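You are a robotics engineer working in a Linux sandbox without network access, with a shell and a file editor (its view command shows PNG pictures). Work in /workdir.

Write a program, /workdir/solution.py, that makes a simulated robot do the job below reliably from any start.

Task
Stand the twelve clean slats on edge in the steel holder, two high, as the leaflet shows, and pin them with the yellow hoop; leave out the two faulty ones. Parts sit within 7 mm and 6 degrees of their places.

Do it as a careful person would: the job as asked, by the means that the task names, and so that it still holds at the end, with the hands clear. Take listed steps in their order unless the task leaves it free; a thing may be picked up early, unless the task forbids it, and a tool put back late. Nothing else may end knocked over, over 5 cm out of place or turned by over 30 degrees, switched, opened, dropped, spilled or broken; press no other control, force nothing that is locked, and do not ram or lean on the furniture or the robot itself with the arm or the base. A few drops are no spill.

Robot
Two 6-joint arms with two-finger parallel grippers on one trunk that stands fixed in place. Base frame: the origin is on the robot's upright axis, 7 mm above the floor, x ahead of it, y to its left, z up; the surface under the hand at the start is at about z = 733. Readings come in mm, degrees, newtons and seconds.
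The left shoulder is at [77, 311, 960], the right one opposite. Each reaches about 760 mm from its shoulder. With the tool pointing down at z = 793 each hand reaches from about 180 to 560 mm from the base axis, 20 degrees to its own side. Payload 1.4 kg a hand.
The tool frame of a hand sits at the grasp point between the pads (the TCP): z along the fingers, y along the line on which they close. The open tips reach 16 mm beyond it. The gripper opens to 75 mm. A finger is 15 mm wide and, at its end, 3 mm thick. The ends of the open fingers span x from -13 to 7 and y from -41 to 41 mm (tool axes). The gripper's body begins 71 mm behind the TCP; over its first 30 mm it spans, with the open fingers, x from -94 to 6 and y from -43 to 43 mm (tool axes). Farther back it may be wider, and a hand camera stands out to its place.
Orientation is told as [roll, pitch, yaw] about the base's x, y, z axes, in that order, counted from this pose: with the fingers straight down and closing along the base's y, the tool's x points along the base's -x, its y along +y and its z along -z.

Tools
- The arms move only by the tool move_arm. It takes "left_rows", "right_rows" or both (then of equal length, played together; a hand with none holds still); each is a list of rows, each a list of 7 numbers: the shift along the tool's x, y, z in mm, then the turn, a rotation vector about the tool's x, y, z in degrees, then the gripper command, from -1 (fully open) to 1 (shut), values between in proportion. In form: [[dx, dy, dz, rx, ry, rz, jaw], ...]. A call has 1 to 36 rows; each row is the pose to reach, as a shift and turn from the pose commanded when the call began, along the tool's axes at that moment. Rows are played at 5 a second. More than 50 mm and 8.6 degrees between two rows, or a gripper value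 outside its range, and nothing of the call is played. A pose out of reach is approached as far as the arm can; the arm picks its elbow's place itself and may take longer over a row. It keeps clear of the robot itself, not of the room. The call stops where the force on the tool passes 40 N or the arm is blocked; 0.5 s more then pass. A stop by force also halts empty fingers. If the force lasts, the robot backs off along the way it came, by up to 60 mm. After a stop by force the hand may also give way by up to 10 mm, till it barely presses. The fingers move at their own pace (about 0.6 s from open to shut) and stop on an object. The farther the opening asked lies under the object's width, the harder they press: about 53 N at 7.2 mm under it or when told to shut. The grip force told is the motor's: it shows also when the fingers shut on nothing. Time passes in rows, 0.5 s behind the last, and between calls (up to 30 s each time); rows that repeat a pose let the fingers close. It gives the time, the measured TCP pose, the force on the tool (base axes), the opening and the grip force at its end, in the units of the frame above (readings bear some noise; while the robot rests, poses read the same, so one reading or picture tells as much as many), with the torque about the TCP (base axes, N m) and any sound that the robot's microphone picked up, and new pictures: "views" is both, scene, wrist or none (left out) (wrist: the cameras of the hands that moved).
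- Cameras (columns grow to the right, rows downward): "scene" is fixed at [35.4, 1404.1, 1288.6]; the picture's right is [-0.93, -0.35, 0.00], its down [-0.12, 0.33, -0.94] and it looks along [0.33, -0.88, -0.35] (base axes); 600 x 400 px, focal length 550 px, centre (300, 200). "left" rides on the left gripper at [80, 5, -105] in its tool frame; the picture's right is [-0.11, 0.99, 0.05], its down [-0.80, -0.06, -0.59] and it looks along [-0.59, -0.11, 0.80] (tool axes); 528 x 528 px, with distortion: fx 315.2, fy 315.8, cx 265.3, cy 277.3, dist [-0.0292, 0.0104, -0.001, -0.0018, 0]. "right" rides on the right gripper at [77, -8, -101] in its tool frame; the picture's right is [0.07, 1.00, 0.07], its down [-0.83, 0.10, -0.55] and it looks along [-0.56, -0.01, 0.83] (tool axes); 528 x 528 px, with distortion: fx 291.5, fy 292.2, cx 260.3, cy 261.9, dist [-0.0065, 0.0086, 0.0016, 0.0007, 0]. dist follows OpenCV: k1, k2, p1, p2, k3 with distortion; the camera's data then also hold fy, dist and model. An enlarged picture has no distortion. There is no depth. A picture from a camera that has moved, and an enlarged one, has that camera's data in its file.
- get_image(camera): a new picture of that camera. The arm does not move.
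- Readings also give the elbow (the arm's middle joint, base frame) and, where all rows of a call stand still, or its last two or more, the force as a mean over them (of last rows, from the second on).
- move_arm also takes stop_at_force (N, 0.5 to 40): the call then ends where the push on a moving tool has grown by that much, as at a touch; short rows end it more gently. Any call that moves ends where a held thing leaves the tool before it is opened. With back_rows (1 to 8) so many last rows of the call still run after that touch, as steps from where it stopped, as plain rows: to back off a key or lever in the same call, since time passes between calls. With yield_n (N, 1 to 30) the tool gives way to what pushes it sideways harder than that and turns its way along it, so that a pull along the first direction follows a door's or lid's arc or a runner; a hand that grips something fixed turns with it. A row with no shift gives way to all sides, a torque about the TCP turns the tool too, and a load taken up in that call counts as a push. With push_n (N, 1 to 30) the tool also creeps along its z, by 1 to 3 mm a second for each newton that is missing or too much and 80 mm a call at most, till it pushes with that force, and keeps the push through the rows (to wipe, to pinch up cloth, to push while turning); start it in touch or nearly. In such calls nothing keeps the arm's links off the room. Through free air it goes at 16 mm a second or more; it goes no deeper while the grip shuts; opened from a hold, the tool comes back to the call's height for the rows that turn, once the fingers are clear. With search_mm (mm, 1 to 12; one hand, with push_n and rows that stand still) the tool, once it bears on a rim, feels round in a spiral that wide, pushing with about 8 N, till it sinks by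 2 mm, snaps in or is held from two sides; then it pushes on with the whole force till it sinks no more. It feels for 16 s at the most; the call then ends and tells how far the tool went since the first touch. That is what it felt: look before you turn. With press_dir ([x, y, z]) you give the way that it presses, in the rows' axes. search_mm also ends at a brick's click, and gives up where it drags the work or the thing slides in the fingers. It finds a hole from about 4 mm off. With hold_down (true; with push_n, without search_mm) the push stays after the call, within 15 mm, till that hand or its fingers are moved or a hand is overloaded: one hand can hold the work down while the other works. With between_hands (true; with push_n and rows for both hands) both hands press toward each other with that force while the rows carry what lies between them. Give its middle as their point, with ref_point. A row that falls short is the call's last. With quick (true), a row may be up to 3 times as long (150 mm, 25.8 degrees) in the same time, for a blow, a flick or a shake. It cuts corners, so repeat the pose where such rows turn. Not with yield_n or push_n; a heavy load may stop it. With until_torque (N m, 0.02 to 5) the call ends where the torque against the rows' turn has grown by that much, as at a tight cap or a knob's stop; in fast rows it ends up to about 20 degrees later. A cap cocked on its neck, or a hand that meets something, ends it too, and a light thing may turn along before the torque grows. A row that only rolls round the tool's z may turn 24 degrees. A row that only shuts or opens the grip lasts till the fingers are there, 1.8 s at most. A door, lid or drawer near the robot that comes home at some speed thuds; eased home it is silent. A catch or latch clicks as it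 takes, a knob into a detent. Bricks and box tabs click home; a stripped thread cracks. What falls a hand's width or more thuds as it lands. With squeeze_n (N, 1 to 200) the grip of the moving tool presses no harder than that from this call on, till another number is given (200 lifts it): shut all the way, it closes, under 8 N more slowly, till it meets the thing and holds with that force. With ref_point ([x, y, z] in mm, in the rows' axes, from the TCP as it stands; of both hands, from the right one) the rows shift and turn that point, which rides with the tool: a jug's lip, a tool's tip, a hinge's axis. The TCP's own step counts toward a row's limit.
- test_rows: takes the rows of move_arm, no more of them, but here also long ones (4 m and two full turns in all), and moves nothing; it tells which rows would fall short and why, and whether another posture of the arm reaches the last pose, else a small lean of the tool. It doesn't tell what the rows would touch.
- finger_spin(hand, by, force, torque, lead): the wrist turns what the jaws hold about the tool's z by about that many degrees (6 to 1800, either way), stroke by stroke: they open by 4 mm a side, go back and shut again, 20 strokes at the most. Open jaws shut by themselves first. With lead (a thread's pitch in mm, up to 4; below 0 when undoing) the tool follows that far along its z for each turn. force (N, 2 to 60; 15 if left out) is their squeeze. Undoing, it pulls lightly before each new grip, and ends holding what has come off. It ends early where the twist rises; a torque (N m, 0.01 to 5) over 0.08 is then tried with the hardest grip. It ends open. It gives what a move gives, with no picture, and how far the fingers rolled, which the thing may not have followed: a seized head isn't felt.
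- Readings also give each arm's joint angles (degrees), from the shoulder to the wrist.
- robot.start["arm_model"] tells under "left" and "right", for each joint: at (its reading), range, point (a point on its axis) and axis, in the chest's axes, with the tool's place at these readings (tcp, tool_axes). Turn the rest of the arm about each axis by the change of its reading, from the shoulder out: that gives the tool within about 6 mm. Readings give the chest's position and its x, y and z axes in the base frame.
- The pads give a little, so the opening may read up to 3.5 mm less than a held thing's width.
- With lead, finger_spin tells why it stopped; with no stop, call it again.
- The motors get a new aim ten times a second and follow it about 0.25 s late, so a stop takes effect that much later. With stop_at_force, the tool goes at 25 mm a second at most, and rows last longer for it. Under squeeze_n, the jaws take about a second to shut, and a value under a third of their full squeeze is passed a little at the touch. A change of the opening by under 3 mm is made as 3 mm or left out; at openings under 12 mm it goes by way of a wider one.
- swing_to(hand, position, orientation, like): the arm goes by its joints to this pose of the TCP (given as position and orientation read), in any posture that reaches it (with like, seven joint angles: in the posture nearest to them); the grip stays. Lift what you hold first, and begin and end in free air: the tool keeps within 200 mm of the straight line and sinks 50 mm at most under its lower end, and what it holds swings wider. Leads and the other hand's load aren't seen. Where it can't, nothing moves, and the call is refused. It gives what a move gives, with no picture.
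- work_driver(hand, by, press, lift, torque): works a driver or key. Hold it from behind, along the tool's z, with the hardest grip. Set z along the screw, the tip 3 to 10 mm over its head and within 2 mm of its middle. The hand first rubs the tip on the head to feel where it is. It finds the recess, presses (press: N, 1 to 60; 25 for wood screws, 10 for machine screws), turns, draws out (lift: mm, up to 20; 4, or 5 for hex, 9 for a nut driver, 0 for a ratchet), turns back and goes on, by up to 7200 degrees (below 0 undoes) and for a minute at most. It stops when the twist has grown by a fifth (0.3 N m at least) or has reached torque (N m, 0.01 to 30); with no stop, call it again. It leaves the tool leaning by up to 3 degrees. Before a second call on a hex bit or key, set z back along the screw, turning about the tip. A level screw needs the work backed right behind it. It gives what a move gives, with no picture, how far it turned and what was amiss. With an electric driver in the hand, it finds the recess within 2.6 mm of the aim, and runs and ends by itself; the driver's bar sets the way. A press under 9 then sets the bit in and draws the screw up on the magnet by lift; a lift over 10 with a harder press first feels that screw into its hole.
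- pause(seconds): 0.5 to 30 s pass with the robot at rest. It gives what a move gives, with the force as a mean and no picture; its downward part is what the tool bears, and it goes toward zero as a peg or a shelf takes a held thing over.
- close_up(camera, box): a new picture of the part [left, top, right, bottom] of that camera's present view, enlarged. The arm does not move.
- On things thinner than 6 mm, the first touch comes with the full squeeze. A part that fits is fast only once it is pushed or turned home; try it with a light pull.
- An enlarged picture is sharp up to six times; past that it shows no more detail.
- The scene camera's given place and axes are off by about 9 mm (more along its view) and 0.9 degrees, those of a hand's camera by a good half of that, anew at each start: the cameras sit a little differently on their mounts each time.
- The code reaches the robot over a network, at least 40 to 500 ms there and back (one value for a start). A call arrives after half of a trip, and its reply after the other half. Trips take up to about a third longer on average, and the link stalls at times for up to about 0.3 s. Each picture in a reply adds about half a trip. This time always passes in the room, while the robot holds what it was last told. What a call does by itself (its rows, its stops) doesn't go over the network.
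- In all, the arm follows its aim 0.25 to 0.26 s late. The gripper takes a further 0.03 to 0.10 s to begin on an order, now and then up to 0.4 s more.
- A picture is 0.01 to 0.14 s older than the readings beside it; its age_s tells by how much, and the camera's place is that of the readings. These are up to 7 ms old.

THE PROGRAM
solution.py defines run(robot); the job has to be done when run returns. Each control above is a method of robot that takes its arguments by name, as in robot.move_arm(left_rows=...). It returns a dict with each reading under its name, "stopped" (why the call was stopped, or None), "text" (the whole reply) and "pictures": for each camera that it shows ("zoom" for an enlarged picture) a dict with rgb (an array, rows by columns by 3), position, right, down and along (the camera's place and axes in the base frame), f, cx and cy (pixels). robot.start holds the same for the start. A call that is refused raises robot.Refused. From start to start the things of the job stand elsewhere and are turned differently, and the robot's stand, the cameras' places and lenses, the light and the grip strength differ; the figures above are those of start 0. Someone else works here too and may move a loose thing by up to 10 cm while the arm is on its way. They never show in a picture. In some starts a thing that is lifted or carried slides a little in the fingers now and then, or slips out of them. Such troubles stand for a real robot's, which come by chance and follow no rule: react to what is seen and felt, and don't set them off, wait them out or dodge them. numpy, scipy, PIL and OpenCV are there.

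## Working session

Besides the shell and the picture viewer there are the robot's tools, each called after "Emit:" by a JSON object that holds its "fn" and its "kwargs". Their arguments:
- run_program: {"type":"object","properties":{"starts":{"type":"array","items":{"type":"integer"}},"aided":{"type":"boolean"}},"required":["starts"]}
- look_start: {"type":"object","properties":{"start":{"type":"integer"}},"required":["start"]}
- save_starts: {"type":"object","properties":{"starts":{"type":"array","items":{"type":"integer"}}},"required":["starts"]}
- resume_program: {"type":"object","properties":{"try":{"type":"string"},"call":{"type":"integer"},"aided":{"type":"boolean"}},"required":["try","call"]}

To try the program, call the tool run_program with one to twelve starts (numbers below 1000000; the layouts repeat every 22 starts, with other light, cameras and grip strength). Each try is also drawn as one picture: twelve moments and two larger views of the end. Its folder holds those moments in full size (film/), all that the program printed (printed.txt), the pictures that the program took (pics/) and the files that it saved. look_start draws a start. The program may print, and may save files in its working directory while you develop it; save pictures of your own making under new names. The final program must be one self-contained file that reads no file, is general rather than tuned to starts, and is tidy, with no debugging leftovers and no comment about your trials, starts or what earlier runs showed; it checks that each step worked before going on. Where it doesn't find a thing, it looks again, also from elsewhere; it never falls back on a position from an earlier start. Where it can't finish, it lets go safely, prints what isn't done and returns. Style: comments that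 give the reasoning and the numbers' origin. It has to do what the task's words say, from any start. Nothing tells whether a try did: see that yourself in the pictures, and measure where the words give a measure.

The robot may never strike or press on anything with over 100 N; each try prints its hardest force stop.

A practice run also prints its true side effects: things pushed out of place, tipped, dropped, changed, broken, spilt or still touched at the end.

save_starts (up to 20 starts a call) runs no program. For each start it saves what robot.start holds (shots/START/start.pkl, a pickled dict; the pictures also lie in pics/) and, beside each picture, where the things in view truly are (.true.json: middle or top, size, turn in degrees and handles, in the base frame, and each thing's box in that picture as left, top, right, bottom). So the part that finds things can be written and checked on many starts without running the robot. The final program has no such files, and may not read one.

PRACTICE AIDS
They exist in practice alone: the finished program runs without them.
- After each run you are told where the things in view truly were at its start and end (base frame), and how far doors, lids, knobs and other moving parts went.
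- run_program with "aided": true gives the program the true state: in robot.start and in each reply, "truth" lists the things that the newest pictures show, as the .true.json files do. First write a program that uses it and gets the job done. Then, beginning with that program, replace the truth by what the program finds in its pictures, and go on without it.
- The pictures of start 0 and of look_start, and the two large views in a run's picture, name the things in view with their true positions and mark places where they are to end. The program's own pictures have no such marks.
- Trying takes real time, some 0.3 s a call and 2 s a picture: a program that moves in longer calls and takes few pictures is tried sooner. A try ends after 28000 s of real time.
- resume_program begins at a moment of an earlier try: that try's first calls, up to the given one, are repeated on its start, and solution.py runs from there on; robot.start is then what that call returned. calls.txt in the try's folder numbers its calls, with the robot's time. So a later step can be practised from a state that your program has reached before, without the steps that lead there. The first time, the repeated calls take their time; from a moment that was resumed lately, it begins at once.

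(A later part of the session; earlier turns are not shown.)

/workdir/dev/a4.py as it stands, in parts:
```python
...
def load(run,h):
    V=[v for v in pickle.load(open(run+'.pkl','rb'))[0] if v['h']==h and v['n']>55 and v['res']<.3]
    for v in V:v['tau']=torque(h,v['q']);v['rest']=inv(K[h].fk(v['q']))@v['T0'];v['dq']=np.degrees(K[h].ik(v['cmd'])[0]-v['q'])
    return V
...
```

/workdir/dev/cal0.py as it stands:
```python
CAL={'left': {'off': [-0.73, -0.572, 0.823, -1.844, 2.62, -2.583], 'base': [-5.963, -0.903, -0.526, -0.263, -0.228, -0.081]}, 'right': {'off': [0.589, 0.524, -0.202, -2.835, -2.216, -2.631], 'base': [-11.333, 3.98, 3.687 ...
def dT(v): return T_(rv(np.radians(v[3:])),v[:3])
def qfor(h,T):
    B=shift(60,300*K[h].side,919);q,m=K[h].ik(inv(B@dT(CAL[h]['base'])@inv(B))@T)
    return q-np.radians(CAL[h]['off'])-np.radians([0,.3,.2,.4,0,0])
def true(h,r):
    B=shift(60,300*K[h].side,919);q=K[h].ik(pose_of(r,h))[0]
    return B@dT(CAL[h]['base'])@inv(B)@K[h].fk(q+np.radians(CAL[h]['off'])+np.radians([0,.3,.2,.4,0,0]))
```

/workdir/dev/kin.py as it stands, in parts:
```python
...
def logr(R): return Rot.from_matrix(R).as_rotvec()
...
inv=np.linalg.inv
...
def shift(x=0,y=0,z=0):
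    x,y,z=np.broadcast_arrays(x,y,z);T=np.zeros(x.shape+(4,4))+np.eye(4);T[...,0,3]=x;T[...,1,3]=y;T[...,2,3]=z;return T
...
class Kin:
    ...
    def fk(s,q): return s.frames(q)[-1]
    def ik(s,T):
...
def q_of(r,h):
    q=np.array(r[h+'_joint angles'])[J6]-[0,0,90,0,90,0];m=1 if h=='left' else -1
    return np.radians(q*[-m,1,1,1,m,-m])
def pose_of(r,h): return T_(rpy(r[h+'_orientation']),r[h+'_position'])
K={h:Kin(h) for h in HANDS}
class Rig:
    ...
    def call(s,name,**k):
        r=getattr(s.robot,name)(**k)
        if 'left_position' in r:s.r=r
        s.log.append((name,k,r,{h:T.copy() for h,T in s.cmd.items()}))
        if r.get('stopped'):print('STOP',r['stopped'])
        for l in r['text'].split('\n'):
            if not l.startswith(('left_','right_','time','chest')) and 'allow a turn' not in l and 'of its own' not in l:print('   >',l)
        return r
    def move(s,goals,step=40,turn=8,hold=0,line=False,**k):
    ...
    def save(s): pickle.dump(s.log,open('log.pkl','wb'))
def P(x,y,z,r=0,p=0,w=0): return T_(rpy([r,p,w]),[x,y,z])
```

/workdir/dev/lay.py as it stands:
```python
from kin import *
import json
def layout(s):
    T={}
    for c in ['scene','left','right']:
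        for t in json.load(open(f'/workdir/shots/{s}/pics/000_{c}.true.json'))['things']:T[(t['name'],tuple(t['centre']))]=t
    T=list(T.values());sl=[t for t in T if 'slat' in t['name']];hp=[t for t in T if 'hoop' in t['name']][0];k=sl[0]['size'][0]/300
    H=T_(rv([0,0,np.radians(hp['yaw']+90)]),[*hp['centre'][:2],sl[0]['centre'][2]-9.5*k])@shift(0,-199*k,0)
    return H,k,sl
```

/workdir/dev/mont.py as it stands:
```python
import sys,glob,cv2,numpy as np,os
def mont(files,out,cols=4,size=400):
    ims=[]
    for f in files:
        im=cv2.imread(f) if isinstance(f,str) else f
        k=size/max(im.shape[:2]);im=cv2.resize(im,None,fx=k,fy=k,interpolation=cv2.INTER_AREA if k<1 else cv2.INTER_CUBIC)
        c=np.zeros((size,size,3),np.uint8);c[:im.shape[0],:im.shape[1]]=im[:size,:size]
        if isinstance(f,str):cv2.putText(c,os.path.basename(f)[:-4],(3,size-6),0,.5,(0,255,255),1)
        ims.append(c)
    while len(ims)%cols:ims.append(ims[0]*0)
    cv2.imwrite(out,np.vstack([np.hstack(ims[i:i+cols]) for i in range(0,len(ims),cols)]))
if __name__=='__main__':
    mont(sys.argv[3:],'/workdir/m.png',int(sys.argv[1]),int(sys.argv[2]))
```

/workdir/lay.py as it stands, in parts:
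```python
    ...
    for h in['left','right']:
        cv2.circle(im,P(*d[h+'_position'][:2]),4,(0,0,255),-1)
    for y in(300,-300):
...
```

```bash
cd /workdir; cat > dev/e5.py <<'E'
def run(robot):
    np.set_printoptions(precision=2,suppress=True,linewidth=200)
    g=Rig(robot);h='right';k=K[h];rng=np.random.default_rng(0)
    def rows(Q,**kw):
        D=inv(g.cmd[h])@k.fk(np.array(Q));g.cmd[h]=k.fk(Q[-1])
        r=g.call('move_arm',**{h+'_rows':np.c_[D[:,:3,3],np.degrees(logr(D[:,:3,:3])),np.full(len(D),g.jaw[h])].tolist()},**kw)
        return k.ik(pose_of(r,h))[0]
    db=np.radians([.3,.55,.5,.4,.3,.35])
    for mode in('int','dith','dead','still'):
        E=[]
        for n in range(5):
            T=P(400+rng.uniform(-20,20),-60+rng.uniform(-20,20),930,10,-25,0);qt=k.ik(T)[0]
            g.move({h:shift(0,-8,25)@T});g.move({h:T},step=12);q=k.ik(pose_of(g.r,h))[0];c=qt.copy();e=[]
            for it in range(6):
                e.append(np.linalg.norm(k.fk(q)[:3,3]-T[:3,3]))
                if it==5:break
                if mode=='int':c=c+.8*(qt-q);q=rows([c])
                if mode=='dith':
                    if it:c=c+.8*(qt-q)
                    q=rows([c+db*a for a in(2.2,-2,1.8,-1.6,1.4,-1.2,1,0)])
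                if mode=='dead':c=qt+db*np.clip((qt-q)/np.radians(.1),-1,1);q=rows([c])
                if mode=='still':q=rows([c,c])
            E.append(e)
        print(mode,np.array(E).mean(0),np.array(E).max(0))
    g.jaw[h]=1
    for T in(P(560,-420,749,0,-30,0),):
        g.move({h:k.fk(qfor(h,shift(0,0,150)@T))})
        for z in(20,0,-15,-30,-45,-60,-45,-30,-15,0,20):
            r=g.move({h:k.fk(qfor(h,shift(0,0,z)@T))},step=10)
            print(z,true(h,r)[:3,3],np.degrees(k.ik(g.cmd[h])[0]-q_of(r,h)),r[h+'_wrist_force'])
    g.save()
E
cat dev/kin.py dev/cal0.py dev/e5.py > solution.py
```

```text
(no output)
```

Emit:
{"fn": "run_program", "kwargs": {"starts": [0], "aided": true}}

```text
start 0: the program ran to its end; ended at 185 s after 152 calls; force stops 0; side effects: none; picture: runs/009_start0/film.png
truly, at the start (base frame, mm): clean slat middle [461.0, 176.0, 742.0], turned -7.0 degrees; clean slat middle [492.0, 266.0, 742.0], turned 3.0 degrees; clean slat middle [518.0, 409.0, 742.0], turned -7.0 degrees; clean slat middle [572.0, 521.0, 742.0], turned 2.0 degrees; clean slat middle [533.0, 618.0, 742.0], turned 1.0 degrees; clean slat middle [414.0, -125.0, 742.0], turned -5.0 degrees; clean slat middle [357.0, -212.0, 742.0], turned 7.0 degrees; clean slat middle [356.0, -304.0, 742.0], turned -3.0 degrees; clean slat middle [390.0, -490.0, 742.0], turned -24.0 degrees; clean slat middle [319.0, -574.0, 742.0], turned -15.0 degrees; clean slat middle [697.0, 283.0, 742.0], turned -93.0 degrees; clean slat middle [631.0, -150.0, 742.0], turned 79.0 degrees; yellow keeper hoop middle [444.0, 128.0, 816.0], turned -99.0 degrees; blue-grey slat middle [474.0, 351.0, 742.0], turned -8.0 degrees; knot-ridden slat middle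 [382.0, -380.0, 742.0], turned -9.0 degrees
truly, at the end (base frame, mm): clean slat middle [461.0, 176.0, 742.0], turned -7.0 degrees; clean slat middle [492.0, 266.0, 742.0], turned 3.0 degrees; clean slat middle [518.0, 409.0, 742.0], turned -7.0 degrees; clean slat middle [572.0, 521.0, 742.0], turned 2.0 degrees; clean slat middle [533.0, 618.0, 742.0], turned 1.0 degrees; clean slat middle [414.0, -125.0, 742.0], turned -5.0 degrees; clean slat middle [357.0, -212.0, 742.0], turned 7.0 degrees; clean slat middle [356.0, -304.0, 742.0], turned -3.0 degrees; clean slat middle [390.0, -490.0, 742.0], turned -24.0 degrees; clean slat middle [319.0, -574.0, 742.0], turned -15.0 degrees; clean slat middle [697.0, 283.0, 742.0], turned -93.0 degrees; clean slat middle [631.0, -150.0, 742.0], turned 79.0 degrees; yellow keeper hoop middle [444.0, 128.0, 816.0], turned -99.0 degrees; knot-ridden slat middle [382.0, -380.0, 742.0], turned -9.0 degrees; staples tin middle [771.0, -478.0, 760.0], turned -91.0 degrees; chalk tin middle [725.0, -619.0, 773.0], turned -111.0 degrees
int [6.84 1.08 1.46 2.88 2.44 1.87] [7.28 1.41 2.82 5.06 3.86 3.46]
dith [6.48 2.3  2.07 1.93 2.09 1.22] [7.1  3.06 4.12 2.89 4.25 2.35]
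dead [6.92 1.79 1.61 1.68 1.08 0.86] [8.34 2.34 2.3  3.16 1.79 1.5 ]
still [5.48 5.49 5.49 5.49 5.47 5.47] [7.44 7.53 7.53 7.53 7.53 7.53]
20 [ 563.27 -420.72  778.19] [-0.14  0.86  0.65 -0.7   0.53 -0.23] [2.5, -0.4, 1.6]
0 [ 561.78 -420.74  755.95] [-0.15  0.7   0.32 -0.62  0.43 -0.13] [-0.9, 1.4, 1.5]
-15 [ 562.85 -421.1   749.98] [-0.15  1.86  0.34 -1.69  0.44 -0.14] [-3.0, 0.3, 5.6]
-30 [ 562.95 -421.3   749.46] [-0.06  3.82  0.34 -3.56  0.34 -0.14] [-8.9, 2.5, 12.0]
-45 [ 562.75 -421.21  748.83] [ 0.03  5.87  0.04 -5.41  0.14 -0.15] [-16.8, 4.8, 21.0]
-60 [ 563.08 -421.42  748.14] [ 0.23  7.52  0.73 -8.34 -0.36 -0.15] [-22.1, 5.1, 29.0]
-45 [ 563.09 -420.52  748.82] [ 0.13  5.37  1.24 -6.71 -0.46 -0.25] [-12.1, 3.1, 20.7]
-30 [ 562.99 -420.63  749.42] [ 0.14  3.32  1.44 -4.96 -0.46 -0.24] [-4.1, 0.5, 14.8]
-15 [ 562.99 -420.63  750.14] [ 0.15  1.46  1.34 -2.79 -0.46 -0.24] [2.3, -1.3, 6.7]
0 [ 563.29 -419.82  750.99] [ 0.05 -0.3   1.02 -0.52 -0.47 -0.23] [7.7, -2.9, -0.2]
20 [ 559.54 -418.9   760.42] [-0.04 -1.14  0.15  0.6  -0.27 -0.23] [1.5, -1.2, -2.4]
```

```bash
cd /workdir/dev; cat > b2.py <<'E'
from vis0 import *
L=pickle.load(open('../runs/009_start0/log.pkl','rb'));h='right'
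rows=[]
for a,b in zip(L[1:],L[2:141]):
    if len(b[1]['right_rows'])!=1:continue
    c0,c1,q0,q1=[np.degrees(K[h].ik(T)[0]) for T in(a[3][h],b[3][h],pose_of(a[2],h),pose_of(b[2],h))]
    if abs(c1-c0).max()<1.6:rows.append((c1-c0,c1-q0,q1-q0))
R=np.array(rows);ims=[]
for j in range(6):
    im=np.full((300,300,3),255,'u1');cv2.line(im,(150,0),(150,300),(0,0,0));cv2.line(im,(0,150),(300,150),(0,0,0));cv2.line(im,(0,300),(300,0),(200,200,200))
    for t in(-1,-.5,.5,1):cv2.line(im,(int(150+t*120),146),(int(150+t*120),154),(0,0,0))
    for dc,e,dq in R[:,:,j]:cv2.circle(im,(int(150+e*120),int(150-dq*120)),int(2+3*min(abs(dc),.7)/.7),(0,0,255) if dc>0 else(255,0,0),1)
    ims.append(im)
mont(ims,'../m.png',6,300)
E
python3 b2.py
```

```text
(no output)
```

View /workdir/m.png

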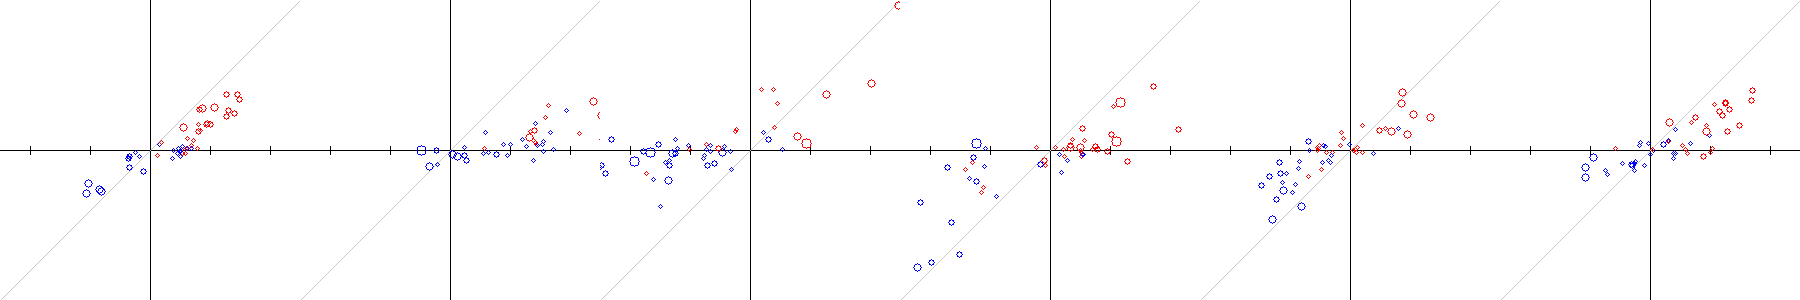

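```bash
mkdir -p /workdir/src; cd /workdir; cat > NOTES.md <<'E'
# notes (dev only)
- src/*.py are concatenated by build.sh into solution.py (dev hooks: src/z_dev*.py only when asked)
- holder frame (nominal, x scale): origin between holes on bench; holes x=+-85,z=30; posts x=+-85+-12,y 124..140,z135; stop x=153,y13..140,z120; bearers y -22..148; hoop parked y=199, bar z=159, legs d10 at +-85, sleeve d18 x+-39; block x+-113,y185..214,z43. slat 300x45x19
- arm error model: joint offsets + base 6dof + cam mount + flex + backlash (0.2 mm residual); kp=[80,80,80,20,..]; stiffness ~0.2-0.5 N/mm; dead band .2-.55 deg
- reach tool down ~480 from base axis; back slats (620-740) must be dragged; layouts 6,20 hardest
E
cat > src/a_base.py <<'E'
"""Stand twelve slats on edge in the steel holder, two high, and pin them with the hoop."""
import cv2
import numpy as np
from numpy.linalg import inv, norm
from scipy import ndimage
from scipy.spatial.transform import Rotation

DEG = np.pi / 180
X, Y, Z = 0, 1, 2


# ---------------------------------------------------------------------------
# Poses are 4 x 4 matrices in mm; most helpers also take stacks of them.
# ---------------------------------------------------------------------------

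def shift(x=0.0, y=0.0, z=0.0):
    xyz = np.stack(np.broadcast_arrays(x, y, z), -1)
    pose = np.zeros(xyz.shape[:-1] + (4, 4)) + np.eye(4)
    pose[..., :3, 3] = xyz
    return pose


def turn(axis, angle):
    pose = np.zeros(np.shape(angle) + (4, 4)) + np.eye(4)
    i, j = (axis + 1) % 3, (axis + 2) % 3
    pose[..., i, i] = pose[..., j, j] = np.cos(angle)
    pose[..., j, i] = np.sin(angle)
    pose[..., i, j] = -np.sin(angle)
    return pose


def to_pose(step):
    """The pose of a step [dx, dy, dz, rotation vector]."""
    step = np.asarray(step, float)
    pose = shift(*step.T[:3])
    pose[..., :3, :3] = Rotation.from_rotvec(step[..., 3:]).as_matrix()
    return pose


def to_step(pose):
    return np.concatenate([pose[..., :3, 3], Rotation.from_matrix(pose[..., :3, :3]).as_rotvec()], -1)


def apply(pose, points):
    """Points given in the frame `pose`, told in the frame that `pose` is given in."""
    points = np.asarray(points, float)
    if points.ndim == 1:
        return pose[..., :3, :3] @ points + pose[..., :3, 3]
    return points @ np.swapaxes(pose[..., :3, :3], -1, -2) + pose[..., None, :3, 3]


def unit(vectors):
    return vectors / (norm(vectors, axis=-1, keepdims=True) + 1e-12)


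def grid(*axes):
    """All combinations of the given values, one flat array for each axis."""
    return [a.ravel() for a in np.meshgrid(*[np.asarray(a, float) for a in axes], indexing="ij")]


def spread(mm, degrees):
    """Six sizes for the parts of a step, from one or three of each kind."""
    return np.r_[np.ones(3) * mm, np.ones(3) * np.multiply(degrees, DEG)]


DOWN = np.diag([-1.0, 1.0, -1.0, 1.0])      # the tool at roll = pitch = yaw = 0


def tool_pose(position, orientation):
    roll, pitch, yaw = np.multiply(orientation, DEG)
    return shift(*position) @ turn(Z, yaw) @ turn(Y, pitch) @ turn(X, roll) @ DOWN


class Trouble(Exception):
    """A step didn't work; the text says what was seen or felt."""


E
cat > src/b_arm.py <<'E'
# ---------------------------------------------------------------------------
# The arms
# ---------------------------------------------------------------------------

# robot.start["arm_model"], turned back to "upper arm upright, the rest straight ahead":
# the step to each joint from the one before, and its axis.
LINKS = [((0, 0, 0), Z), ((20, 0, 41), Y), ((0, 0, 264), Y), ((245, 0, 60), Y), ((74, 0, 0), Z), ((0, 0, 0), X)]
WRIST_TO_TOOL = shift(166.3, 0, -44) @ turn(Y, 90 * DEG)
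LIMITS = np.array([[-148, -88, -88, -88, -88, -118], [148, 118, 85, 88, 88, 118]]) * DEG

# How this type of arm yields, from comparing readings with camera poses. Gravity's torque is
# reckoned from rough link masses (link, kg, centre); only its shape matters.
MASSES = [(1, 1.3, (0, 0, 130)), (2, 1.0, (125, 0, 55)), (3, 0.45, (60, 0, 35)), (4, 0.4, (0, 0, 0)),
          (5, 0.7, (85, 0, 0))]
FLEX = np.array([0, 0.04, 0.04, 0.26, 0.44, 0]) * DEG               # bending for each N m
WEIGHT_PLAY = np.array([0, 0, 0, 0.16, 0.13, 0]) * DEG              # gear play that weight takes up
DRAG_PLAY = np.array([0.16, 0.04, 0.02, 0.02, 0.05, 0.05]) * DEG    # gear play that motion takes up
FRICTION = np.array([0.22, 0.52, 0.48, 0.38, 0.33, 0.33]) * DEG     # a motor trails its aim by this
STIFFNESS = np.array([80, 80, 80, 20, 20, 20]) * 1e3                # of the motors, N mm / rad


def chain(base, q):
    """The frames of the six links and of the tool."""
    frames, pose = [], base
    for i, (step, axis) in enumerate(LINKS):
        pose = pose @ shift(*step) @ turn(axis, q[..., i])
        frames.append(pose)
    return frames + [pose @ WRIST_TO_TOOL]


def unchain(base, tool):
    """The joint angles (elbow up) of a tool pose, and whether the links span that far."""
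    wrist = inv(base) @ tool @ inv(WRIST_TO_TOOL)
    x, y, z = np.moveaxis(wrist[..., :3, 3], -1, 0)
    q1 = np.arctan2(y, x)
    local = turn(Z, -q1) @ wrist
    dip = np.arctan2(-local[..., 2, 0], local[..., 0, 0])
    q5 = np.arcsin(np.clip(local[..., 1, 0], -1, 1))
    q6 = np.arctan2(-local[..., 1, 2], local[..., 1, 1])
    shoulder, upper, fore, hand = (LINKS[i][0] for i in (1, 2, 3, 4))
    out = np.hypot(x, y) - shoulder[X] - hand[X] * np.cos(dip)
    up = z - shoulder[Z] + hand[X] * np.sin(dip)
    a, b = norm(upper), norm(fore)
    cosine = (out ** 2 + up ** 2 - a * a - b * b) / (2 * a * b)
    bend = np.arccos(np.clip(cosine, -1, 1))
    q2 = np.arctan2(out, up) - np.arctan2(b * np.sin(bend), a + b * np.cos(bend))
    q3 = bend - np.arctan2(fore[X], fore[Z])
    # Under 20 degrees of bend the elbow's angle swings wildly for a small shift of the tool.
    return np.stack([q1, q2, q3, dip - q2 - q3, q5, q6], -1), bend > 20 * DEG


def joint_steps(frames, point):
    """For each joint, how `point` shifts and the hand turns for a radian of it."""
    axes = np.array([frame[:3, axis] for frame, (_, axis) in zip(frames, LINKS)])
    origins = np.array([frame[:3, 3] for frame in frames[:6]])
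    return np.c_[np.cross(axes, point - origins), axes]


class Arm:
    """One arm. `motors` are the angles as read, `q` the links' true angles."""

    def __init__(self, name, start):
        self.name = name
        self.side = 1 if name == "left" else -1
        self.told_base = shift(60, 300 * self.side, 919)
        self.errors = np.zeros((3, 6))      # of the joints' zeros, the arm's foot, the camera's mount
        self.lag = np.zeros(6)              # where the links stand in DRAG_PLAY
        self.heading = np.zeros(6)          # -1 to 1: the way each joint went last
        self.bias = np.zeros(6)             # the middle of each motor's dead band
        self.jaw = -1.0
        self.held = None                    # the thing in the fingers,
        self.in_hand = None                 # and its pose in the tool's frame
        self.read(start)
        self.command = self.told_tool
        self.told_mount = inv(self.told_tool) @ camera_pose(start["pictures"][name])

    def read(self, reply):
        self.told_tool = tool_pose(reply[self.name + "_position"], reply[self.name + "_orientation"])
        self.motors = unchain(self.told_base, self.told_tool)[0]
        self.opening = reply[self.name + "_opening"]

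    @property
    def base(self):
        return self.told_base @ to_pose(self.errors[1])

    @property
    def mount(self):
        return self.told_mount @ to_pose(self.errors[2])

    @property
    def q(self):
        q = self.motors + self.errors[0]
        return q + self.sag(q) + self.lag

    @property
    def tool(self):
        return self.tool_at(self.q)

    def tool_at(self, q):
        return chain(self.base, q)[-1]

    def sag(self, q):
        frames = chain(self.told_base, q)
        torque = np.zeros(q.shape)
        for link, mass, centre in MASSES:
            for j in range(1, link + 1):
                lever = apply(frames[link], centre) - frames[j][..., :3, 3]
                moment = np.cross(lever, [0, 0, -9.81e-3 * mass])
                torque[..., j] += (moment * frames[j][..., :3, LINKS[j][1]]).sum(-1)
        return FLEX * torque + WEIGHT_PLAY * np.tanh(torque / 0.1)

    def solve(self, tool):
        """The angles for true tool poses, and the degrees left to the nearest joint limit."""
        q, spans = unchain(self.base, tool)
        motors = q - self.errors[0]
        room = np.minimum(motors - LIMITS[0], LIMITS[1] - motors).min(-1) / DEG
        return q, np.where(spans, room, -90.0)

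    def aims(self, path, force):
        """The motors' aims that take the links along `path` and make the tips push with `force`.

        Each aim leads by the joint's friction and play in the way that the joint is going.
        """
        lead = np.zeros(path.shape)
        for i, step in enumerate(np.diff(path, axis=0, prepend=[self.q])):
            self.heading = np.clip(self.heading + step / (0.12 * DEG), -1, 1)
            self.lag = np.clip(self.lag - 2 * step, -DRAG_PLAY, DRAG_PLAY)
            lead[i] = self.bias + FRICTION * self.heading - self.lag
        if force is not None:
            frames = chain(self.base, path[-1])
            lead += joint_steps(frames, apply(frames[-1], (0, 0, 10)))[:, :3] @ force / STIFFNESS
        low, high = LIMITS[0] + 0.5 * DEG, LIMITS[1] - 0.5 * DEG
        low[2] = -66 * DEG                  # ten degrees short of a straight elbow
        return np.clip(path - self.errors[0] - self.sag(path) + lead, low, high)


def pace(paths, mm, degrees):
    """Cut joint paths that run together into equal rows of at most `mm` and `degrees`."""
    fine = np.linspace(0, 1, 121)
    effort = np.full(len(fine) - 1, 1e-6)

    def at(path, where):
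        return np.stack([np.interp(where, np.linspace(0, 1, len(path)), joint) for joint in path.T], -1)

    for arm, path in paths.items():
        tools = arm.tool_at(at(path, fine))
        steps = to_step(inv(tools[:-1]) @ tools[1:])
        effort = np.maximum(effort, norm(steps[:, :3], axis=1) / mm)
        effort = np.maximum(effort, norm(steps[:, 3:], axis=1) / (degrees * DEG))
    effort = np.r_[0, np.cumsum(effort)]
    marks = np.linspace(0, effort[-1], int(np.ceil(effort[-1])) + 1)
    if len(marks) > 3:                      # ease in and out with half rows
        marks = np.r_[0, (marks[1:] + marks[:-1]) / 2, marks[-1]]
    return {arm: at(path, np.interp(marks[1:], effort, fine)) for arm, path in paths.items()}


class Rig:
    """The robot, with moves told as true joint angles or tool poses."""

    def __init__(self, robot):
        self.robot = robot
        self.reply = robot.start
        self.arms = self.left, self.right = Arm("left", robot.start), Arm("right", robot.start)

    def other(self, arm):
        return self.right if arm is self.left else self.left

    def call(self, tool, **arguments):
        self.reply = getattr(self.robot, tool)(**arguments)
        for arm in self.arms:
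            arm.read(self.reply)
        return self.reply

    def anchor(self, arm):
        """Rows count from the commanded pose, which isn't told; swing_to sets it outright."""
        position, orientation, angles = (list(self.reply[f"{arm.name}_{what}"])
                                         for what in ("position", "orientation", "joint angles"))
        arm.command = tool_pose(position, orientation)
        try:
            self.call("swing_to", hand=arm.name, position=position, orientation=orientation, like=angles)
        except self.robot.Refused:
            pass                            # the reading is then the best guess, a few mm off

    def follow(self, paths, mm=36.0, force=None, touching=False):
        """Play joint paths from where the arms stand, `mm` to a row (the limits are 50 mm and
        8.6 degrees; the rest is left for the aims' lead)."""
        paths = pace({arm: np.vstack([arm.q, path]) for arm, path in paths.items()}, mm, min(5.5, mm / 2))
        before = {arm: arm.motors for arm in paths}
        aims = {arm: arm.aims(path, force) for arm, path in paths.items()}
        self.play({arm: chain(arm.told_base, aim)[-1] for arm, aim in aims.items()})
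        if force is None and not touching:
            for arm, aim in aims.items():
                # A joint that has moved freely rests at the edge of its dead band.
                moved = (arm.motors - before[arm]) * arm.heading > 0.25 * DEG
                middle = aim[-1] - arm.motors - FRICTION * arm.heading
                arm.bias = np.clip(arm.bias + np.where(moved, 0.6, 0.35) * (middle - arm.bias), -1.5 * DEG, 1.5 * DEG)

    def play(self, commands):
        """Send commanded tool poses as rows, halving any that are too long."""
        commands = {arm: np.concatenate([[arm.command], poses]) for arm, poses in commands.items()}
        while True:
            steps = {arm: to_step(inv(poses[:-1]) @ poses[1:]) for arm, poses in commands.items()}
            long = np.nonzero(np.any([(norm(s[:, :3], axis=1) > 49) | (norm(s[:, 3:], axis=1) > 8.4 * DEG)
                                      for s in steps.values()], 0))[0]
            if not len(long):
                break
            commands = {arm: np.insert(poses, long + 1, poses[long] @ to_pose(steps[arm][long] / 2), 0)
                        for arm, poses in commands.items()}
        for first in range(1, max(map(len, commands.values())), 36):
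            rows = {}
            for arm, poses in commands.items():
                part = poses[first:first + 36]
                rows[arm.name + "_rows"] = [[*step.tolist(), float(arm.jaw)]
                                            for step in to_step(inv(arm.command) @ part) / spread(1, 1)]
                arm.command = part[-1]
            reply = self.call("move_arm", **rows)
            short = "approached as far as" in reply["text"]
            if reply["stopped"] or short:
                for arm in commands:
                    self.anchor(arm)
                raise Trouble(f"a move ended early: {reply['stopped'] or 'out of reach'}")

    def line(self, arm, tool, mm=20.0, **how):
        """Take the tool straight to a pose."""
        start = arm.tool
        path, room = arm.solve(start @ to_pose(np.linspace(0, 1, 9)[1:, None] * to_step(inv(start) @ tool)))
        if -90 < room[-1] < -2 or norm(arm.tool_at(path[-1])[:3, 3] - tool[:3, 3]) > 3:
            raise Trouble(f"the {arm.name} hand can't reach {tool[:3, 3].round()}")
        self.follow({arm: path}, mm, **how)

    def settle(self, arm, tool, within=1.5, axes=np.eye(4), tries=6):
        """Correct till the TCP is `within` mm (one value or three, along `axes`) of a pose."""
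        for attempt in range(tries + 1):
            miss = axes[:3, :3].T @ (arm.tool[:3, 3] - tool[:3, 3])
            tilt = norm(to_step(inv(tool) @ arm.tool)[3:])
            if (abs(miss) < within).all() and tilt < 0.8 * DEG:
                return True
            if attempt < tries:
                self.line(arm, tool)
        return False

    def set_jaw(self, arm, opening):
        arm.jaw = np.clip(1 - opening / 37.5, -1, 1)

    def grip(self, arm, opening):
        """Move only the fingers. Three rows cover the half second that they may take to begin."""
        self.set_jaw(arm, opening)
        self.play({arm: np.array([arm.command] * 3)})

    def look(self, arm, around=None):
        """A picture from the hand's camera, enlarged to the points `around` if there are any."""
        if around is None:
            return View(arm, self.robot.get_image(camera=arm.name)["pictures"][arm.name])
        lens = self.robot.start["pictures"][arm.name]
        local = apply(inv(arm.tool @ arm.mount), around)
        pixels = lens["f"] * local[:, :2] / local[:, 2:] + [lens["cx"], lens["cy"]]
        size = min(lens["rgb"].shape[:2])
        half = np.clip(np.ptp(pixels, axis=0).max() / 2 + 12, size / 10, size / 2)
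        middle = np.clip((pixels.min(0) + pixels.max(0)) / 2, half, size - half)
        box = [int(v) for v in (*(middle - half), *(middle + half))]
        return View(arm, self.robot.close_up(camera=arm.name, box=box)["pictures"]["zoom"])


E
cat > src/c_vision.py <<'E'
# ---------------------------------------------------------------------------
# Shapes, measured in pictures from several sides. The job's things are told at their nominal
# size; all share one scale, which the survey finds.
# ---------------------------------------------------------------------------

LENGTH, WIDTH, THICK = 300.0, 45.0, 19.0    # a slat, along its own x, y, z

# The holder's frame: on the bench midway between its two holes, x to the stop, y to the posts.
LEG_X, HOLE_RADIUS, BEARER_Z, POST_Y, STOP_X = 85.0, 6.5, 30.0, 124.0, 153.0
HOLDER_BOXES = [((-118, -22, 0), (158, 149, 7)),                                        # plate
                ((-99, -22, 0), (-71, 149, 30)), ((71, -22, 0), (99, 149, 30)),         # bearers
                ((-97, 124, 0), (-73, 141, 135)), ((73, 124, 0), (97, 141, 135)),       # posts
                ((153, 12, 0), (159, 141, 122))]                                        # stop

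# The hoop's frame: in the middle of its black sleeve, x along the bar, z up.
ROD_RADIUS, SLEEVE_RADIUS, SLEEVE_X, LEG_LENGTH, PARKED_Z = 5.0, 9.0, 39.0, 155.0, 160.0
HOOP_BOXES = [((-90, -9, -9), (90, 9, 9)), ((-90, -5, -155), (-80, 5, 0)), ((80, -5, -155), (90, 5, 0))]
BLOCK_BOX = ((-114, -15, -160), (114, 15, -116))        # what the hoop is parked in

# A finger in the tool's frame: at each z, its least x and its thickness. Its other edge is at x = 7.
TIP_Z = 16.0
FINGER = np.array([(16, -6, 3), (3, -11, 5.5), (-10, -22, 8.5), (-30, -41, 16), (-48, -66, 23), (-58, -94, 24),
                   (-70, -94, 24)])

# Mixes of red, green and blue that fall off from a thing to what lies beside it.
WOOD = np.array([1.0, 0.0, -0.85])          # wood against the bench, steel or the wall
LIT_WOOD = np.array([1.0, 0.0, -0.3])       # a slat's top against its shaded side
YELLOW = np.array([-0.7, 1.7, -1.0])        # the hoop against wood or anything grey
DARK = np.array([-0.5, -0.5, -0.5])         # a hole against the steel round it


def corners(low, high):
    return np.stack(grid(*zip(low, high)), -1)


def placed(pose, boxes, scale=1.0):
    """Boxes given by two corners in the frame `pose`, as (pose of the middle, half sizes)."""
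    return [(pose @ shift(*np.add(high, low) * scale / 2), np.subtract(high, low) * scale / 2) for low, high in boxes]


def hidden(eye, points, boxes):
    """Whether a box lies between the eye and each point."""
    result = np.zeros(points.shape[:-1], bool)
    for pose, half in boxes:
        start = apply(inv(pose), eye)
        ray = apply(inv(pose), points) - start + 1e-9
        a, b = (-half - start) / ray, (half - start) / ray
        enter, leave = np.minimum(a, b).max(-1), np.maximum(a, b).min(-1)
        result |= (enter < leave) & (leave > 0) & (enter < 1)
    return result


class Thing:
    """Something rigid. Its outline(eye) gives points on the edges to be seen from `eye`, in its
    own frame, each with the edge's direction, the way outward and the colour mix that falls there."""
    shape = []

    def __init__(self, pose, scale):
        self.pose, self.scale = pose, scale

    @property
    def middle(self):
        return self.pose[:3, 3]

    def boxes(self):
        return placed(self.pose, self.shape, self.scale)


def slat_edges():
    """Points about 14 mm apart on a slat's twelve edges, with the normals of the two faces."""
    half, rows = np.array([LENGTH, WIDTH, THICK]) / 2, []
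    for axis, count, part in ((X, 20, 0.94), (Y, 5, 0.7), (Z, 3, 0.5)):
        along, first, second = np.roll(np.eye(3), -axis, 0)
        for t, a, b in zip(*grid(np.linspace(-part, part, count), (-1, 1), (-1, 1))):
            rows.append(((t * along + a * first + b * second) * half, along, a * first, b * second))
    return np.swapaxes(rows, 0, 1)


class Slat(Thing):
    shape = [((-LENGTH / 2, -WIDTH / 2, -THICK / 2), (LENGTH / 2, WIDTH / 2, THICK / 2))]
    edges = slat_edges()
    lying = True        # then only the top's edges count: the lower ones are lost in shadow
    flaw = 0.0

    def outline(self, eye):
        points, along, first, second = self.edges
        points = points * self.scale
        sight = apply(inv(self.pose), eye) - points
        seen_1, seen_2 = (first * sight).sum(1) > 0, (second * sight).sum(1) > 0
        top_1, top_2 = seen_1 & (first @ self.pose[2, :3] > 0.8), seen_2 & (second @ self.pose[2, :3] > 0.8)
        rim = seen_1 != seen_2
        outward = np.where(rim[:, None], first + second, np.where(top_1[:, None], second, first))
        colour = np.where(rim[:, None], WOOD, LIT_WOOD)
        keep = top_1 | top_2 | (rim & (not self.lying))
        return points[keep], along[keep], outward[keep], colour[keep]


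class Holder(Thing):
    """Found by its two holes: the grey edges have little contrast, and slats come to hide them."""
    shape = HOLDER_BOXES

    def outline(self, eye):
        x, angle = grid((-LEG_X, LEG_X), np.arange(16) * np.pi / 8)
        outward = np.c_[np.cos(angle), np.sin(angle), 0 * x]
        points = np.c_[x, 0 * x, BEARER_Z + 0 * x] + HOLE_RADIUS * outward
        return points * self.scale, np.cross(outward, [0, 0, 1]), outward, np.tile(DARK, (len(x), 1))


class Hoop(Thing):
    shape = HOOP_BOXES
    # The middle line of the straight yellow parts, and its direction.
    spine = np.array([((x, 0, z), (0, 0, 1)) for x in (-LEG_X, LEG_X) for z in np.arange(-146, -24, 6)]
                     + [((s * x, 0, 0), (1, 0, 0)) for s in (-1, 1) for x in np.arange(44, 66, 4)], float)

    def outline(self, eye):
        middle, along = self.spine[:, 0] * self.scale, self.spine[:, 1]
        side = unit(np.cross(along, apply(inv(self.pose), eye) - middle))
        outward = np.r_[side, -side]
        points = np.r_[middle, middle] + ROD_RADIUS * self.scale * outward
        return points, np.r_[along, along], outward, np.tile(YELLOW, (len(points), 1))


# ---------------------------------------------------------------------------
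# Measuring in pictures
# ---------------------------------------------------------------------------

def camera_pose(picture):
    pose = shift(*picture["position"])
    pose[:3, :3] = Rotation.from_matrix(np.c_[picture["right"], picture["down"], picture["along"]]).as_matrix()
    return pose


class View:
    """A hand camera's picture without distortion, and where it was truly taken from."""

    def __init__(self, arm, picture):
        self.arm, self.opening = arm, arm.opening
        self.angles = arm.q - arm.errors[0]
        self.told_mount = inv(arm.told_tool) @ camera_pose(picture)
        self.nudge = np.zeros(6)            # what the arm's model leaves unexplained in this view
        self.f, self.centre = picture["f"], np.array([picture["cx"], picture["cy"]]) - 0.5
        self.rgb = np.ascontiguousarray(picture["rgb"], np.uint8)
        self.size = self.rgb.shape[1::-1]
        if picture.get("dist") is not None:
            ideal = np.array([[self.f, 0, self.centre[0]], [0, self.f, self.centre[1]], [0, 0, 1]])
            lens = ideal.copy()
            lens[1, 1] = picture["fy"]
            maps = cv2.initUndistortRectifyMap(lens, np.array(picture["dist"], float), None, ideal, self.size,
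                                               cv2.CV_32FC1)
            self.rgb = cv2.remap(self.rgb, *maps, cv2.INTER_CUBIC, borderMode=cv2.BORDER_REPLICATE)
        self.rgb = self.rgb.astype(np.float32)
        self.locate()
        self.mask_hand()

    def locate(self):
        self.frames = chain(self.arm.base, self.angles + self.arm.errors[0])
        self.pose = self.frames[-1] @ self.told_mount @ to_pose(self.arm.errors[2]) @ to_pose(self.nudge)
        self.eye = self.pose[:3, 3]

    def mask_hand(self, margin=2.0):
        """Mark what the camera's own hand hides, with `margin` mm to spare."""
        parts = [corners((-94, -46, -100), (9, 46, -58 + margin))]
        for side in (-1, 1):
            rings = [corners((x - margin, side * (self.opening / 2 - margin), z),
                             (7 + margin, side * (self.opening / 2 + thick + margin), z + margin))
                     for z, x, thick in FINGER]
            parts += [np.r_[a, b] for a, b in zip(rings, rings[1:])]
        self.clear = np.zeros(self.rgb.shape[:2], np.uint8)
        self.clear[4:-4, 4:-4] = 1
        for part in parts:
            pixels = np.clip(self.project(apply(self.frames[-1], part))[0], -2e4, 2e4)
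            cv2.fillConvexPoly(self.clear, cv2.convexHull(pixels.astype(np.int32)), 0)

    def project(self, points):
        """Pixels, and the pixels that a mm spans there."""
        local = (points - self.eye) @ self.pose[:3, :3]
        zoom = self.f / np.maximum(local[..., 2], 0.01)
        return local[..., :2] * zoom[..., None] + self.centre, zoom

    def sees(self, pixels):
        index = np.clip(pixels, 0, np.subtract(self.size, 1)).round().astype(int)
        return self.clear[index[..., 1], index[..., 0]] > 0

    def sample(self, pixels, image=None):
        image = self.rgb if image is None else image
        flat = np.clip(pixels, -9, 9999).astype(np.float32).reshape(len(pixels), -1, 2)
        values = cv2.remap(image, flat, None, cv2.INTER_LINEAR, borderMode=cv2.BORDER_REPLICATE)
        return values.reshape(pixels.shape[:-1] + image.shape[2:])


class Edges:
    """The edge points of a thing that a view should show, and where it does show them."""

    def __init__(self, view, thing, screens=()):
        self.view, self.thing = view, thing
        local, along, outward, colour = thing.outline(view.eye)
        points = apply(thing.pose, local)
        pixels, zoom = view.project(points)
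        tangent = view.project(apply(thing.pose, local + along))[0] - pixels
        normal = unit(tangent[:, ::-1] * [1, -1])
        normal *= np.sign(((view.project(apply(thing.pose, local + outward))[0] - pixels) * normal).sum(1))[:, None]
        keep = view.sees(pixels) & (norm(tangent, axis=1) > 0.2 * zoom) & ~hidden(view.eye, points, screens)
        self.local, self.along, self.outward, self.colour = local[keep], along[keep], outward[keep], colour[keep]
        self.pixels, self.zoom, self.normal = pixels[keep], zoom[keep], normal[keep]
        self.found = np.zeros(keep.sum(), bool)

    def find(self, reach):
        """Move each point to the steepest fall of its colour within `reach` mm across the edge."""
        if not len(self.pixels):
            return self
        reach = np.clip(reach * self.zoom, 2, 40)[:, None]
        steps = np.arange(-int(reach.max()) - 3, int(reach.max()) + 3.1, 0.5)
        across = self.pixels[:, None] + self.normal[:, None] * steps[:, None]
        sideways = (self.normal[:, ::-1] * [1, -1])[:, None]
        width = 1 if isinstance(self.thing, Holder) else 2          # a hole's edge curves away
        profile = np.mean([self.view.sample(across + k * sideways) for k in range(-width, width + 1)], 0)
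        fall = -2 * ndimage.gaussian_filter1d(np.einsum("nsc,nc->ns", profile, self.colour), 1.6, axis=1, order=1)
        peaks = (fall >= np.roll(fall, 1, 1)) & (fall > np.roll(fall, -1, 1)) & (abs(steps) <= reach)
        best = np.clip(np.argmax(fall * peaks * (1 - 0.4 * (steps / reach) ** 2), 1), 1, len(steps) - 2)
        index = np.arange(len(best))
        a, b, c = (fall[index, best + k] for k in (-1, 0, 1))
        # Grain alone makes falls of up to about 2 levels a pixel.
        self.found = peaks[index, best] & (b > 3.5)
        offset = np.where(self.found, steps[best] + 0.25 * (a - c) / np.minimum(a - 2 * b + c, -1e-6), 0)
        self.pixels = self.pixels + self.normal * offset[:, None]
        self.found &= self.view.sees(self.pixels + 2 * self.normal)
        return self

    def misfit(self):
        """The model's points, their pixels beyond the found edges, and those pixels' gradient."""
        points = apply(self.thing.pose, self.local)
        pixels, zoom = self.view.project(points)
        depthwise = -((pixels - self.view.centre) * self.normal).sum(1) / self.view.f
        gradient = (np.c_[self.normal, depthwise] * zoom[:, None]) @ self.view.pose[:3, :3].T
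        return points, ((pixels - self.pixels) * self.normal).sum(1), gradient

    def agree(self, mm=1.5):
        return self.found & (abs(self.misfit()[1]) < np.maximum(mm * self.zoom, 1))


def step_gradient(pose, points, gradient):
    """How misfits change with a step of the frame `pose`, if the points ride with it."""
    return np.c_[gradient @ pose[:3, :3], np.cross(points - pose[:3, 3], gradient) @ pose[:3, :3]]


def fit(thing, views, freedom, reaches=(8, 5, 3, 2), screens=()):
    """Move a thing onto its edges, by about `freedom` at most. Gives the edges last found."""
    start = thing.pose
    for reach in reaches:
        found = [Edges(view, thing, screens).find(reach) for view in views]
        for softness in (0.5, 0.3, 0.2):
            weights = np.diag(1 / freedom ** 2)
            pull = weights @ to_step(inv(start) @ thing.pose)
            for edges in found:
                points, misfit, gradient = edges.misfit()
                rows = step_gradient(thing.pose, points, gradient)
                # An edge is good to half a pixel, the camera's place to about a mm; strays fade out.
                weight = edges.found / (0.25 + edges.zoom ** 2) / (1 + (misfit / (softness * reach * edges.zoom)) ** 2)
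                weights = weights + rows.T @ (rows * weight[:, None])
                pull = pull + rows.T @ (weight * misfit)
            thing.pose = thing.pose @ to_pose(-np.linalg.solve(weights, pull))
    return found


def agreement(found, least=10):
    """The share of the expected edge points that were seen in place."""
    agree = np.concatenate([edges.agree() for edges in found])
    return agree.sum() / max(len(agree), least)


def contrast(edges, poses, mm):
    """How well the picture would show the edges, `mm` to either side, at each of many poses."""
    view = edges.view
    if not len(edges.local):
        return np.zeros(len(poses))
    pixels = view.project(apply(poses, edges.local))[0]
    aside = edges.normal * np.maximum(mm * edges.zoom, 2)[:, None]
    fall = np.einsum("pnc,nc->pn", view.sample(pixels - aside) - view.sample(pixels + aside), edges.colour)
    return np.where(view.sees(pixels - aside) & view.sees(pixels + aside), np.tanh(fall / 40), 0.3).sum(1)


class Plan:
    """Views redrawn as seen from straight above on the level z; what's at that level lines up."""

    def __init__(self, views, z, cell, low=(100, -900), high=(950, 950), screens=()):
        self.cell, self.low = cell, np.array(low, float)
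        x, y = np.meshgrid(*[np.arange(a, b, cell) for a, b in zip(low, high)])
        points = np.stack([x, y, z + 0 * x], -1)
        self.layers = []
        for view in views:
            pixels = view.project(points)[0]
            seen = view.sees(pixels) & (unit(view.eye - points)[..., Z] > 0.42)     # not at a graze
            seen[seen] = ~hidden(view.eye, points[seen], screens)
            self.layers.append((view.sample(pixels), seen))


def slat_candidates(views, top, width, length, screens=()):
    """Poses on the level `top` at which the views show a light strip of that size, best first."""
    plan = Plan(views, top, 3.0, screens=screens)
    total, count, wooden = 0.0, 0.0, 0.0
    for rgb, seen in plan.layers:
        light = cv2.GaussianBlur(rgb @ np.float32([1, 0, -0.55]), (0, 0), 0.8)
        slope = np.stack(np.gradient(light)[::-1], -1)
        seen = ndimage.binary_erosion(seen, iterations=2).astype(np.float32)
        total = total + slope / np.hypot(norm(slope, axis=-1), 8)[..., None] * seen[..., None]
        wooden = wooden + seen * (rgb[..., 0] > 1.12 * rgb[..., 2])
        count = count + seen
    maps = np.dstack([total, wooden, count]) / np.maximum(count, 1)[..., None]
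    left, upper, wide, high = cv2.boundingRect(np.uint8(maps[..., 2] > 0.5))
    long, short = round(length / plan.cell / 2), round(width / plan.cell / 2)
    size = int(np.hypot(wide, high)) + 2 * long
    hits = []
    for angle in np.arange(-90, 90, 1.5) * DEG:
        axes = turn(Z, angle)[:2, :2]
        warp = np.c_[axes, [left + wide / 2, upper + high / 2] - axes @ [size / 2, size / 2]]
        turned = cv2.warpAffine(maps, warp, (size, size), flags=cv2.INTER_LINEAR | cv2.WARP_INVERSE_MAP)
        slope_x, slope_y, wood, seen = cv2.split(turned)
        cover = cv2.blur(seen, (2 * long + 1, 1))
        sides = cv2.blur(float(axes[0, 1]) * slope_x + float(axes[1, 1]) * slope_y, (2 * long + 1, 1))
        sides /= np.maximum(cover, 0.6)
        ends = cv2.blur(float(axes[0, 0]) * slope_x + float(axes[1, 0]) * slope_y, (5, 2 * short - 1))
        # Light must rise at one long side and fall at the other; the ends then tell the middle.
        score = np.minimum(np.roll(sides, short, 0), -np.roll(sides, -short, 0))
        if score.max() < 0.45:
            continue
        area = (2 * long + 1, 2 * short - 1)
        score *= (score > 0.45) & (cv2.blur(wood, area) > 0.4 * cv2.blur(seen, area))
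        score += 0.15 * (np.roll(ends, long, 1) - np.roll(ends, -long, 1))
        for row, column in zip(*np.nonzero((score > 0.45) & (score == cv2.dilate(score, np.ones((9, 41)))))):
            hits.append((score[row, column], *(plan.low + plan.cell * (warp @ [column, row, 1])), angle))
    return [shift(x, y, top) @ turn(Z, angle) for _, x, y, angle in sorted(hits, reverse=True)]


def distance(points, boxes):
    """From each point to the nearest box; below 0 inside one."""
    nearest = np.full(points.shape[:-1], 1e3)
    for pose, half in boxes:
        beyond = abs((points - pose[:3, 3]) @ pose[:3, :3]) - half
        outside = np.maximum(beyond, 0)
        inside = np.minimum(np.maximum(np.maximum(beyond[..., 0], beyond[..., 1]), beyond[..., 2]), 0)
        nearest = np.minimum(nearest, np.sqrt(np.einsum("...i,...i", outside, outside)) + inside)
    return nearest


def overlap(slat, others):
    """The share of a slat's middle line that lies in or within 12 mm of other slats."""
    line = apply(slat.pose, np.linspace(-0.5, 0.5, 21)[:, None] * [LENGTH * slat.scale, 0, 0])
    return np.mean(distance(line, [box for other in others for box in other.boxes()]) < 12)


def flaw(slat, views, screens=()):
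    """The share of a slat's top that is far darker or greyer than its best wood: knots or stain."""
    x, y = np.meshgrid(np.arange(-142, 143, 2.0), np.arange(-16, 17, 2.0))
    up = THICK / 2 * np.sign(slat.pose[2, 2])
    points = apply(slat.pose, np.stack([x, y, up + 0 * x], -1) * slat.scale)
    layers = []
    for view in views:
        pixels = view.project(points)[0]
        seen = view.sees(pixels) & ~hidden(view.eye, points, screens)
        if seen.mean() > 0.4 and unit(view.eye - slat.middle)[Z] > 0.42:
            light = cv2.GaussianBlur(view.sample(pixels) @ [1, 0, -0.6], (0, 0), 1.2)
            layers.append(np.ma.array(light / np.percentile(light[seen], 85), mask=~seen))
    return float((np.ma.median(np.ma.array(layers), 0) < 0.72).mean()) if layers else 0.0


E
cat > src/d_survey.py <<'E'
# ---------------------------------------------------------------------------
# The survey: where things are, and how wrong the arms' readings are
# ---------------------------------------------------------------------------

# The size of the errors that the robot's description allows: joints' zeros, foot, camera's mount.
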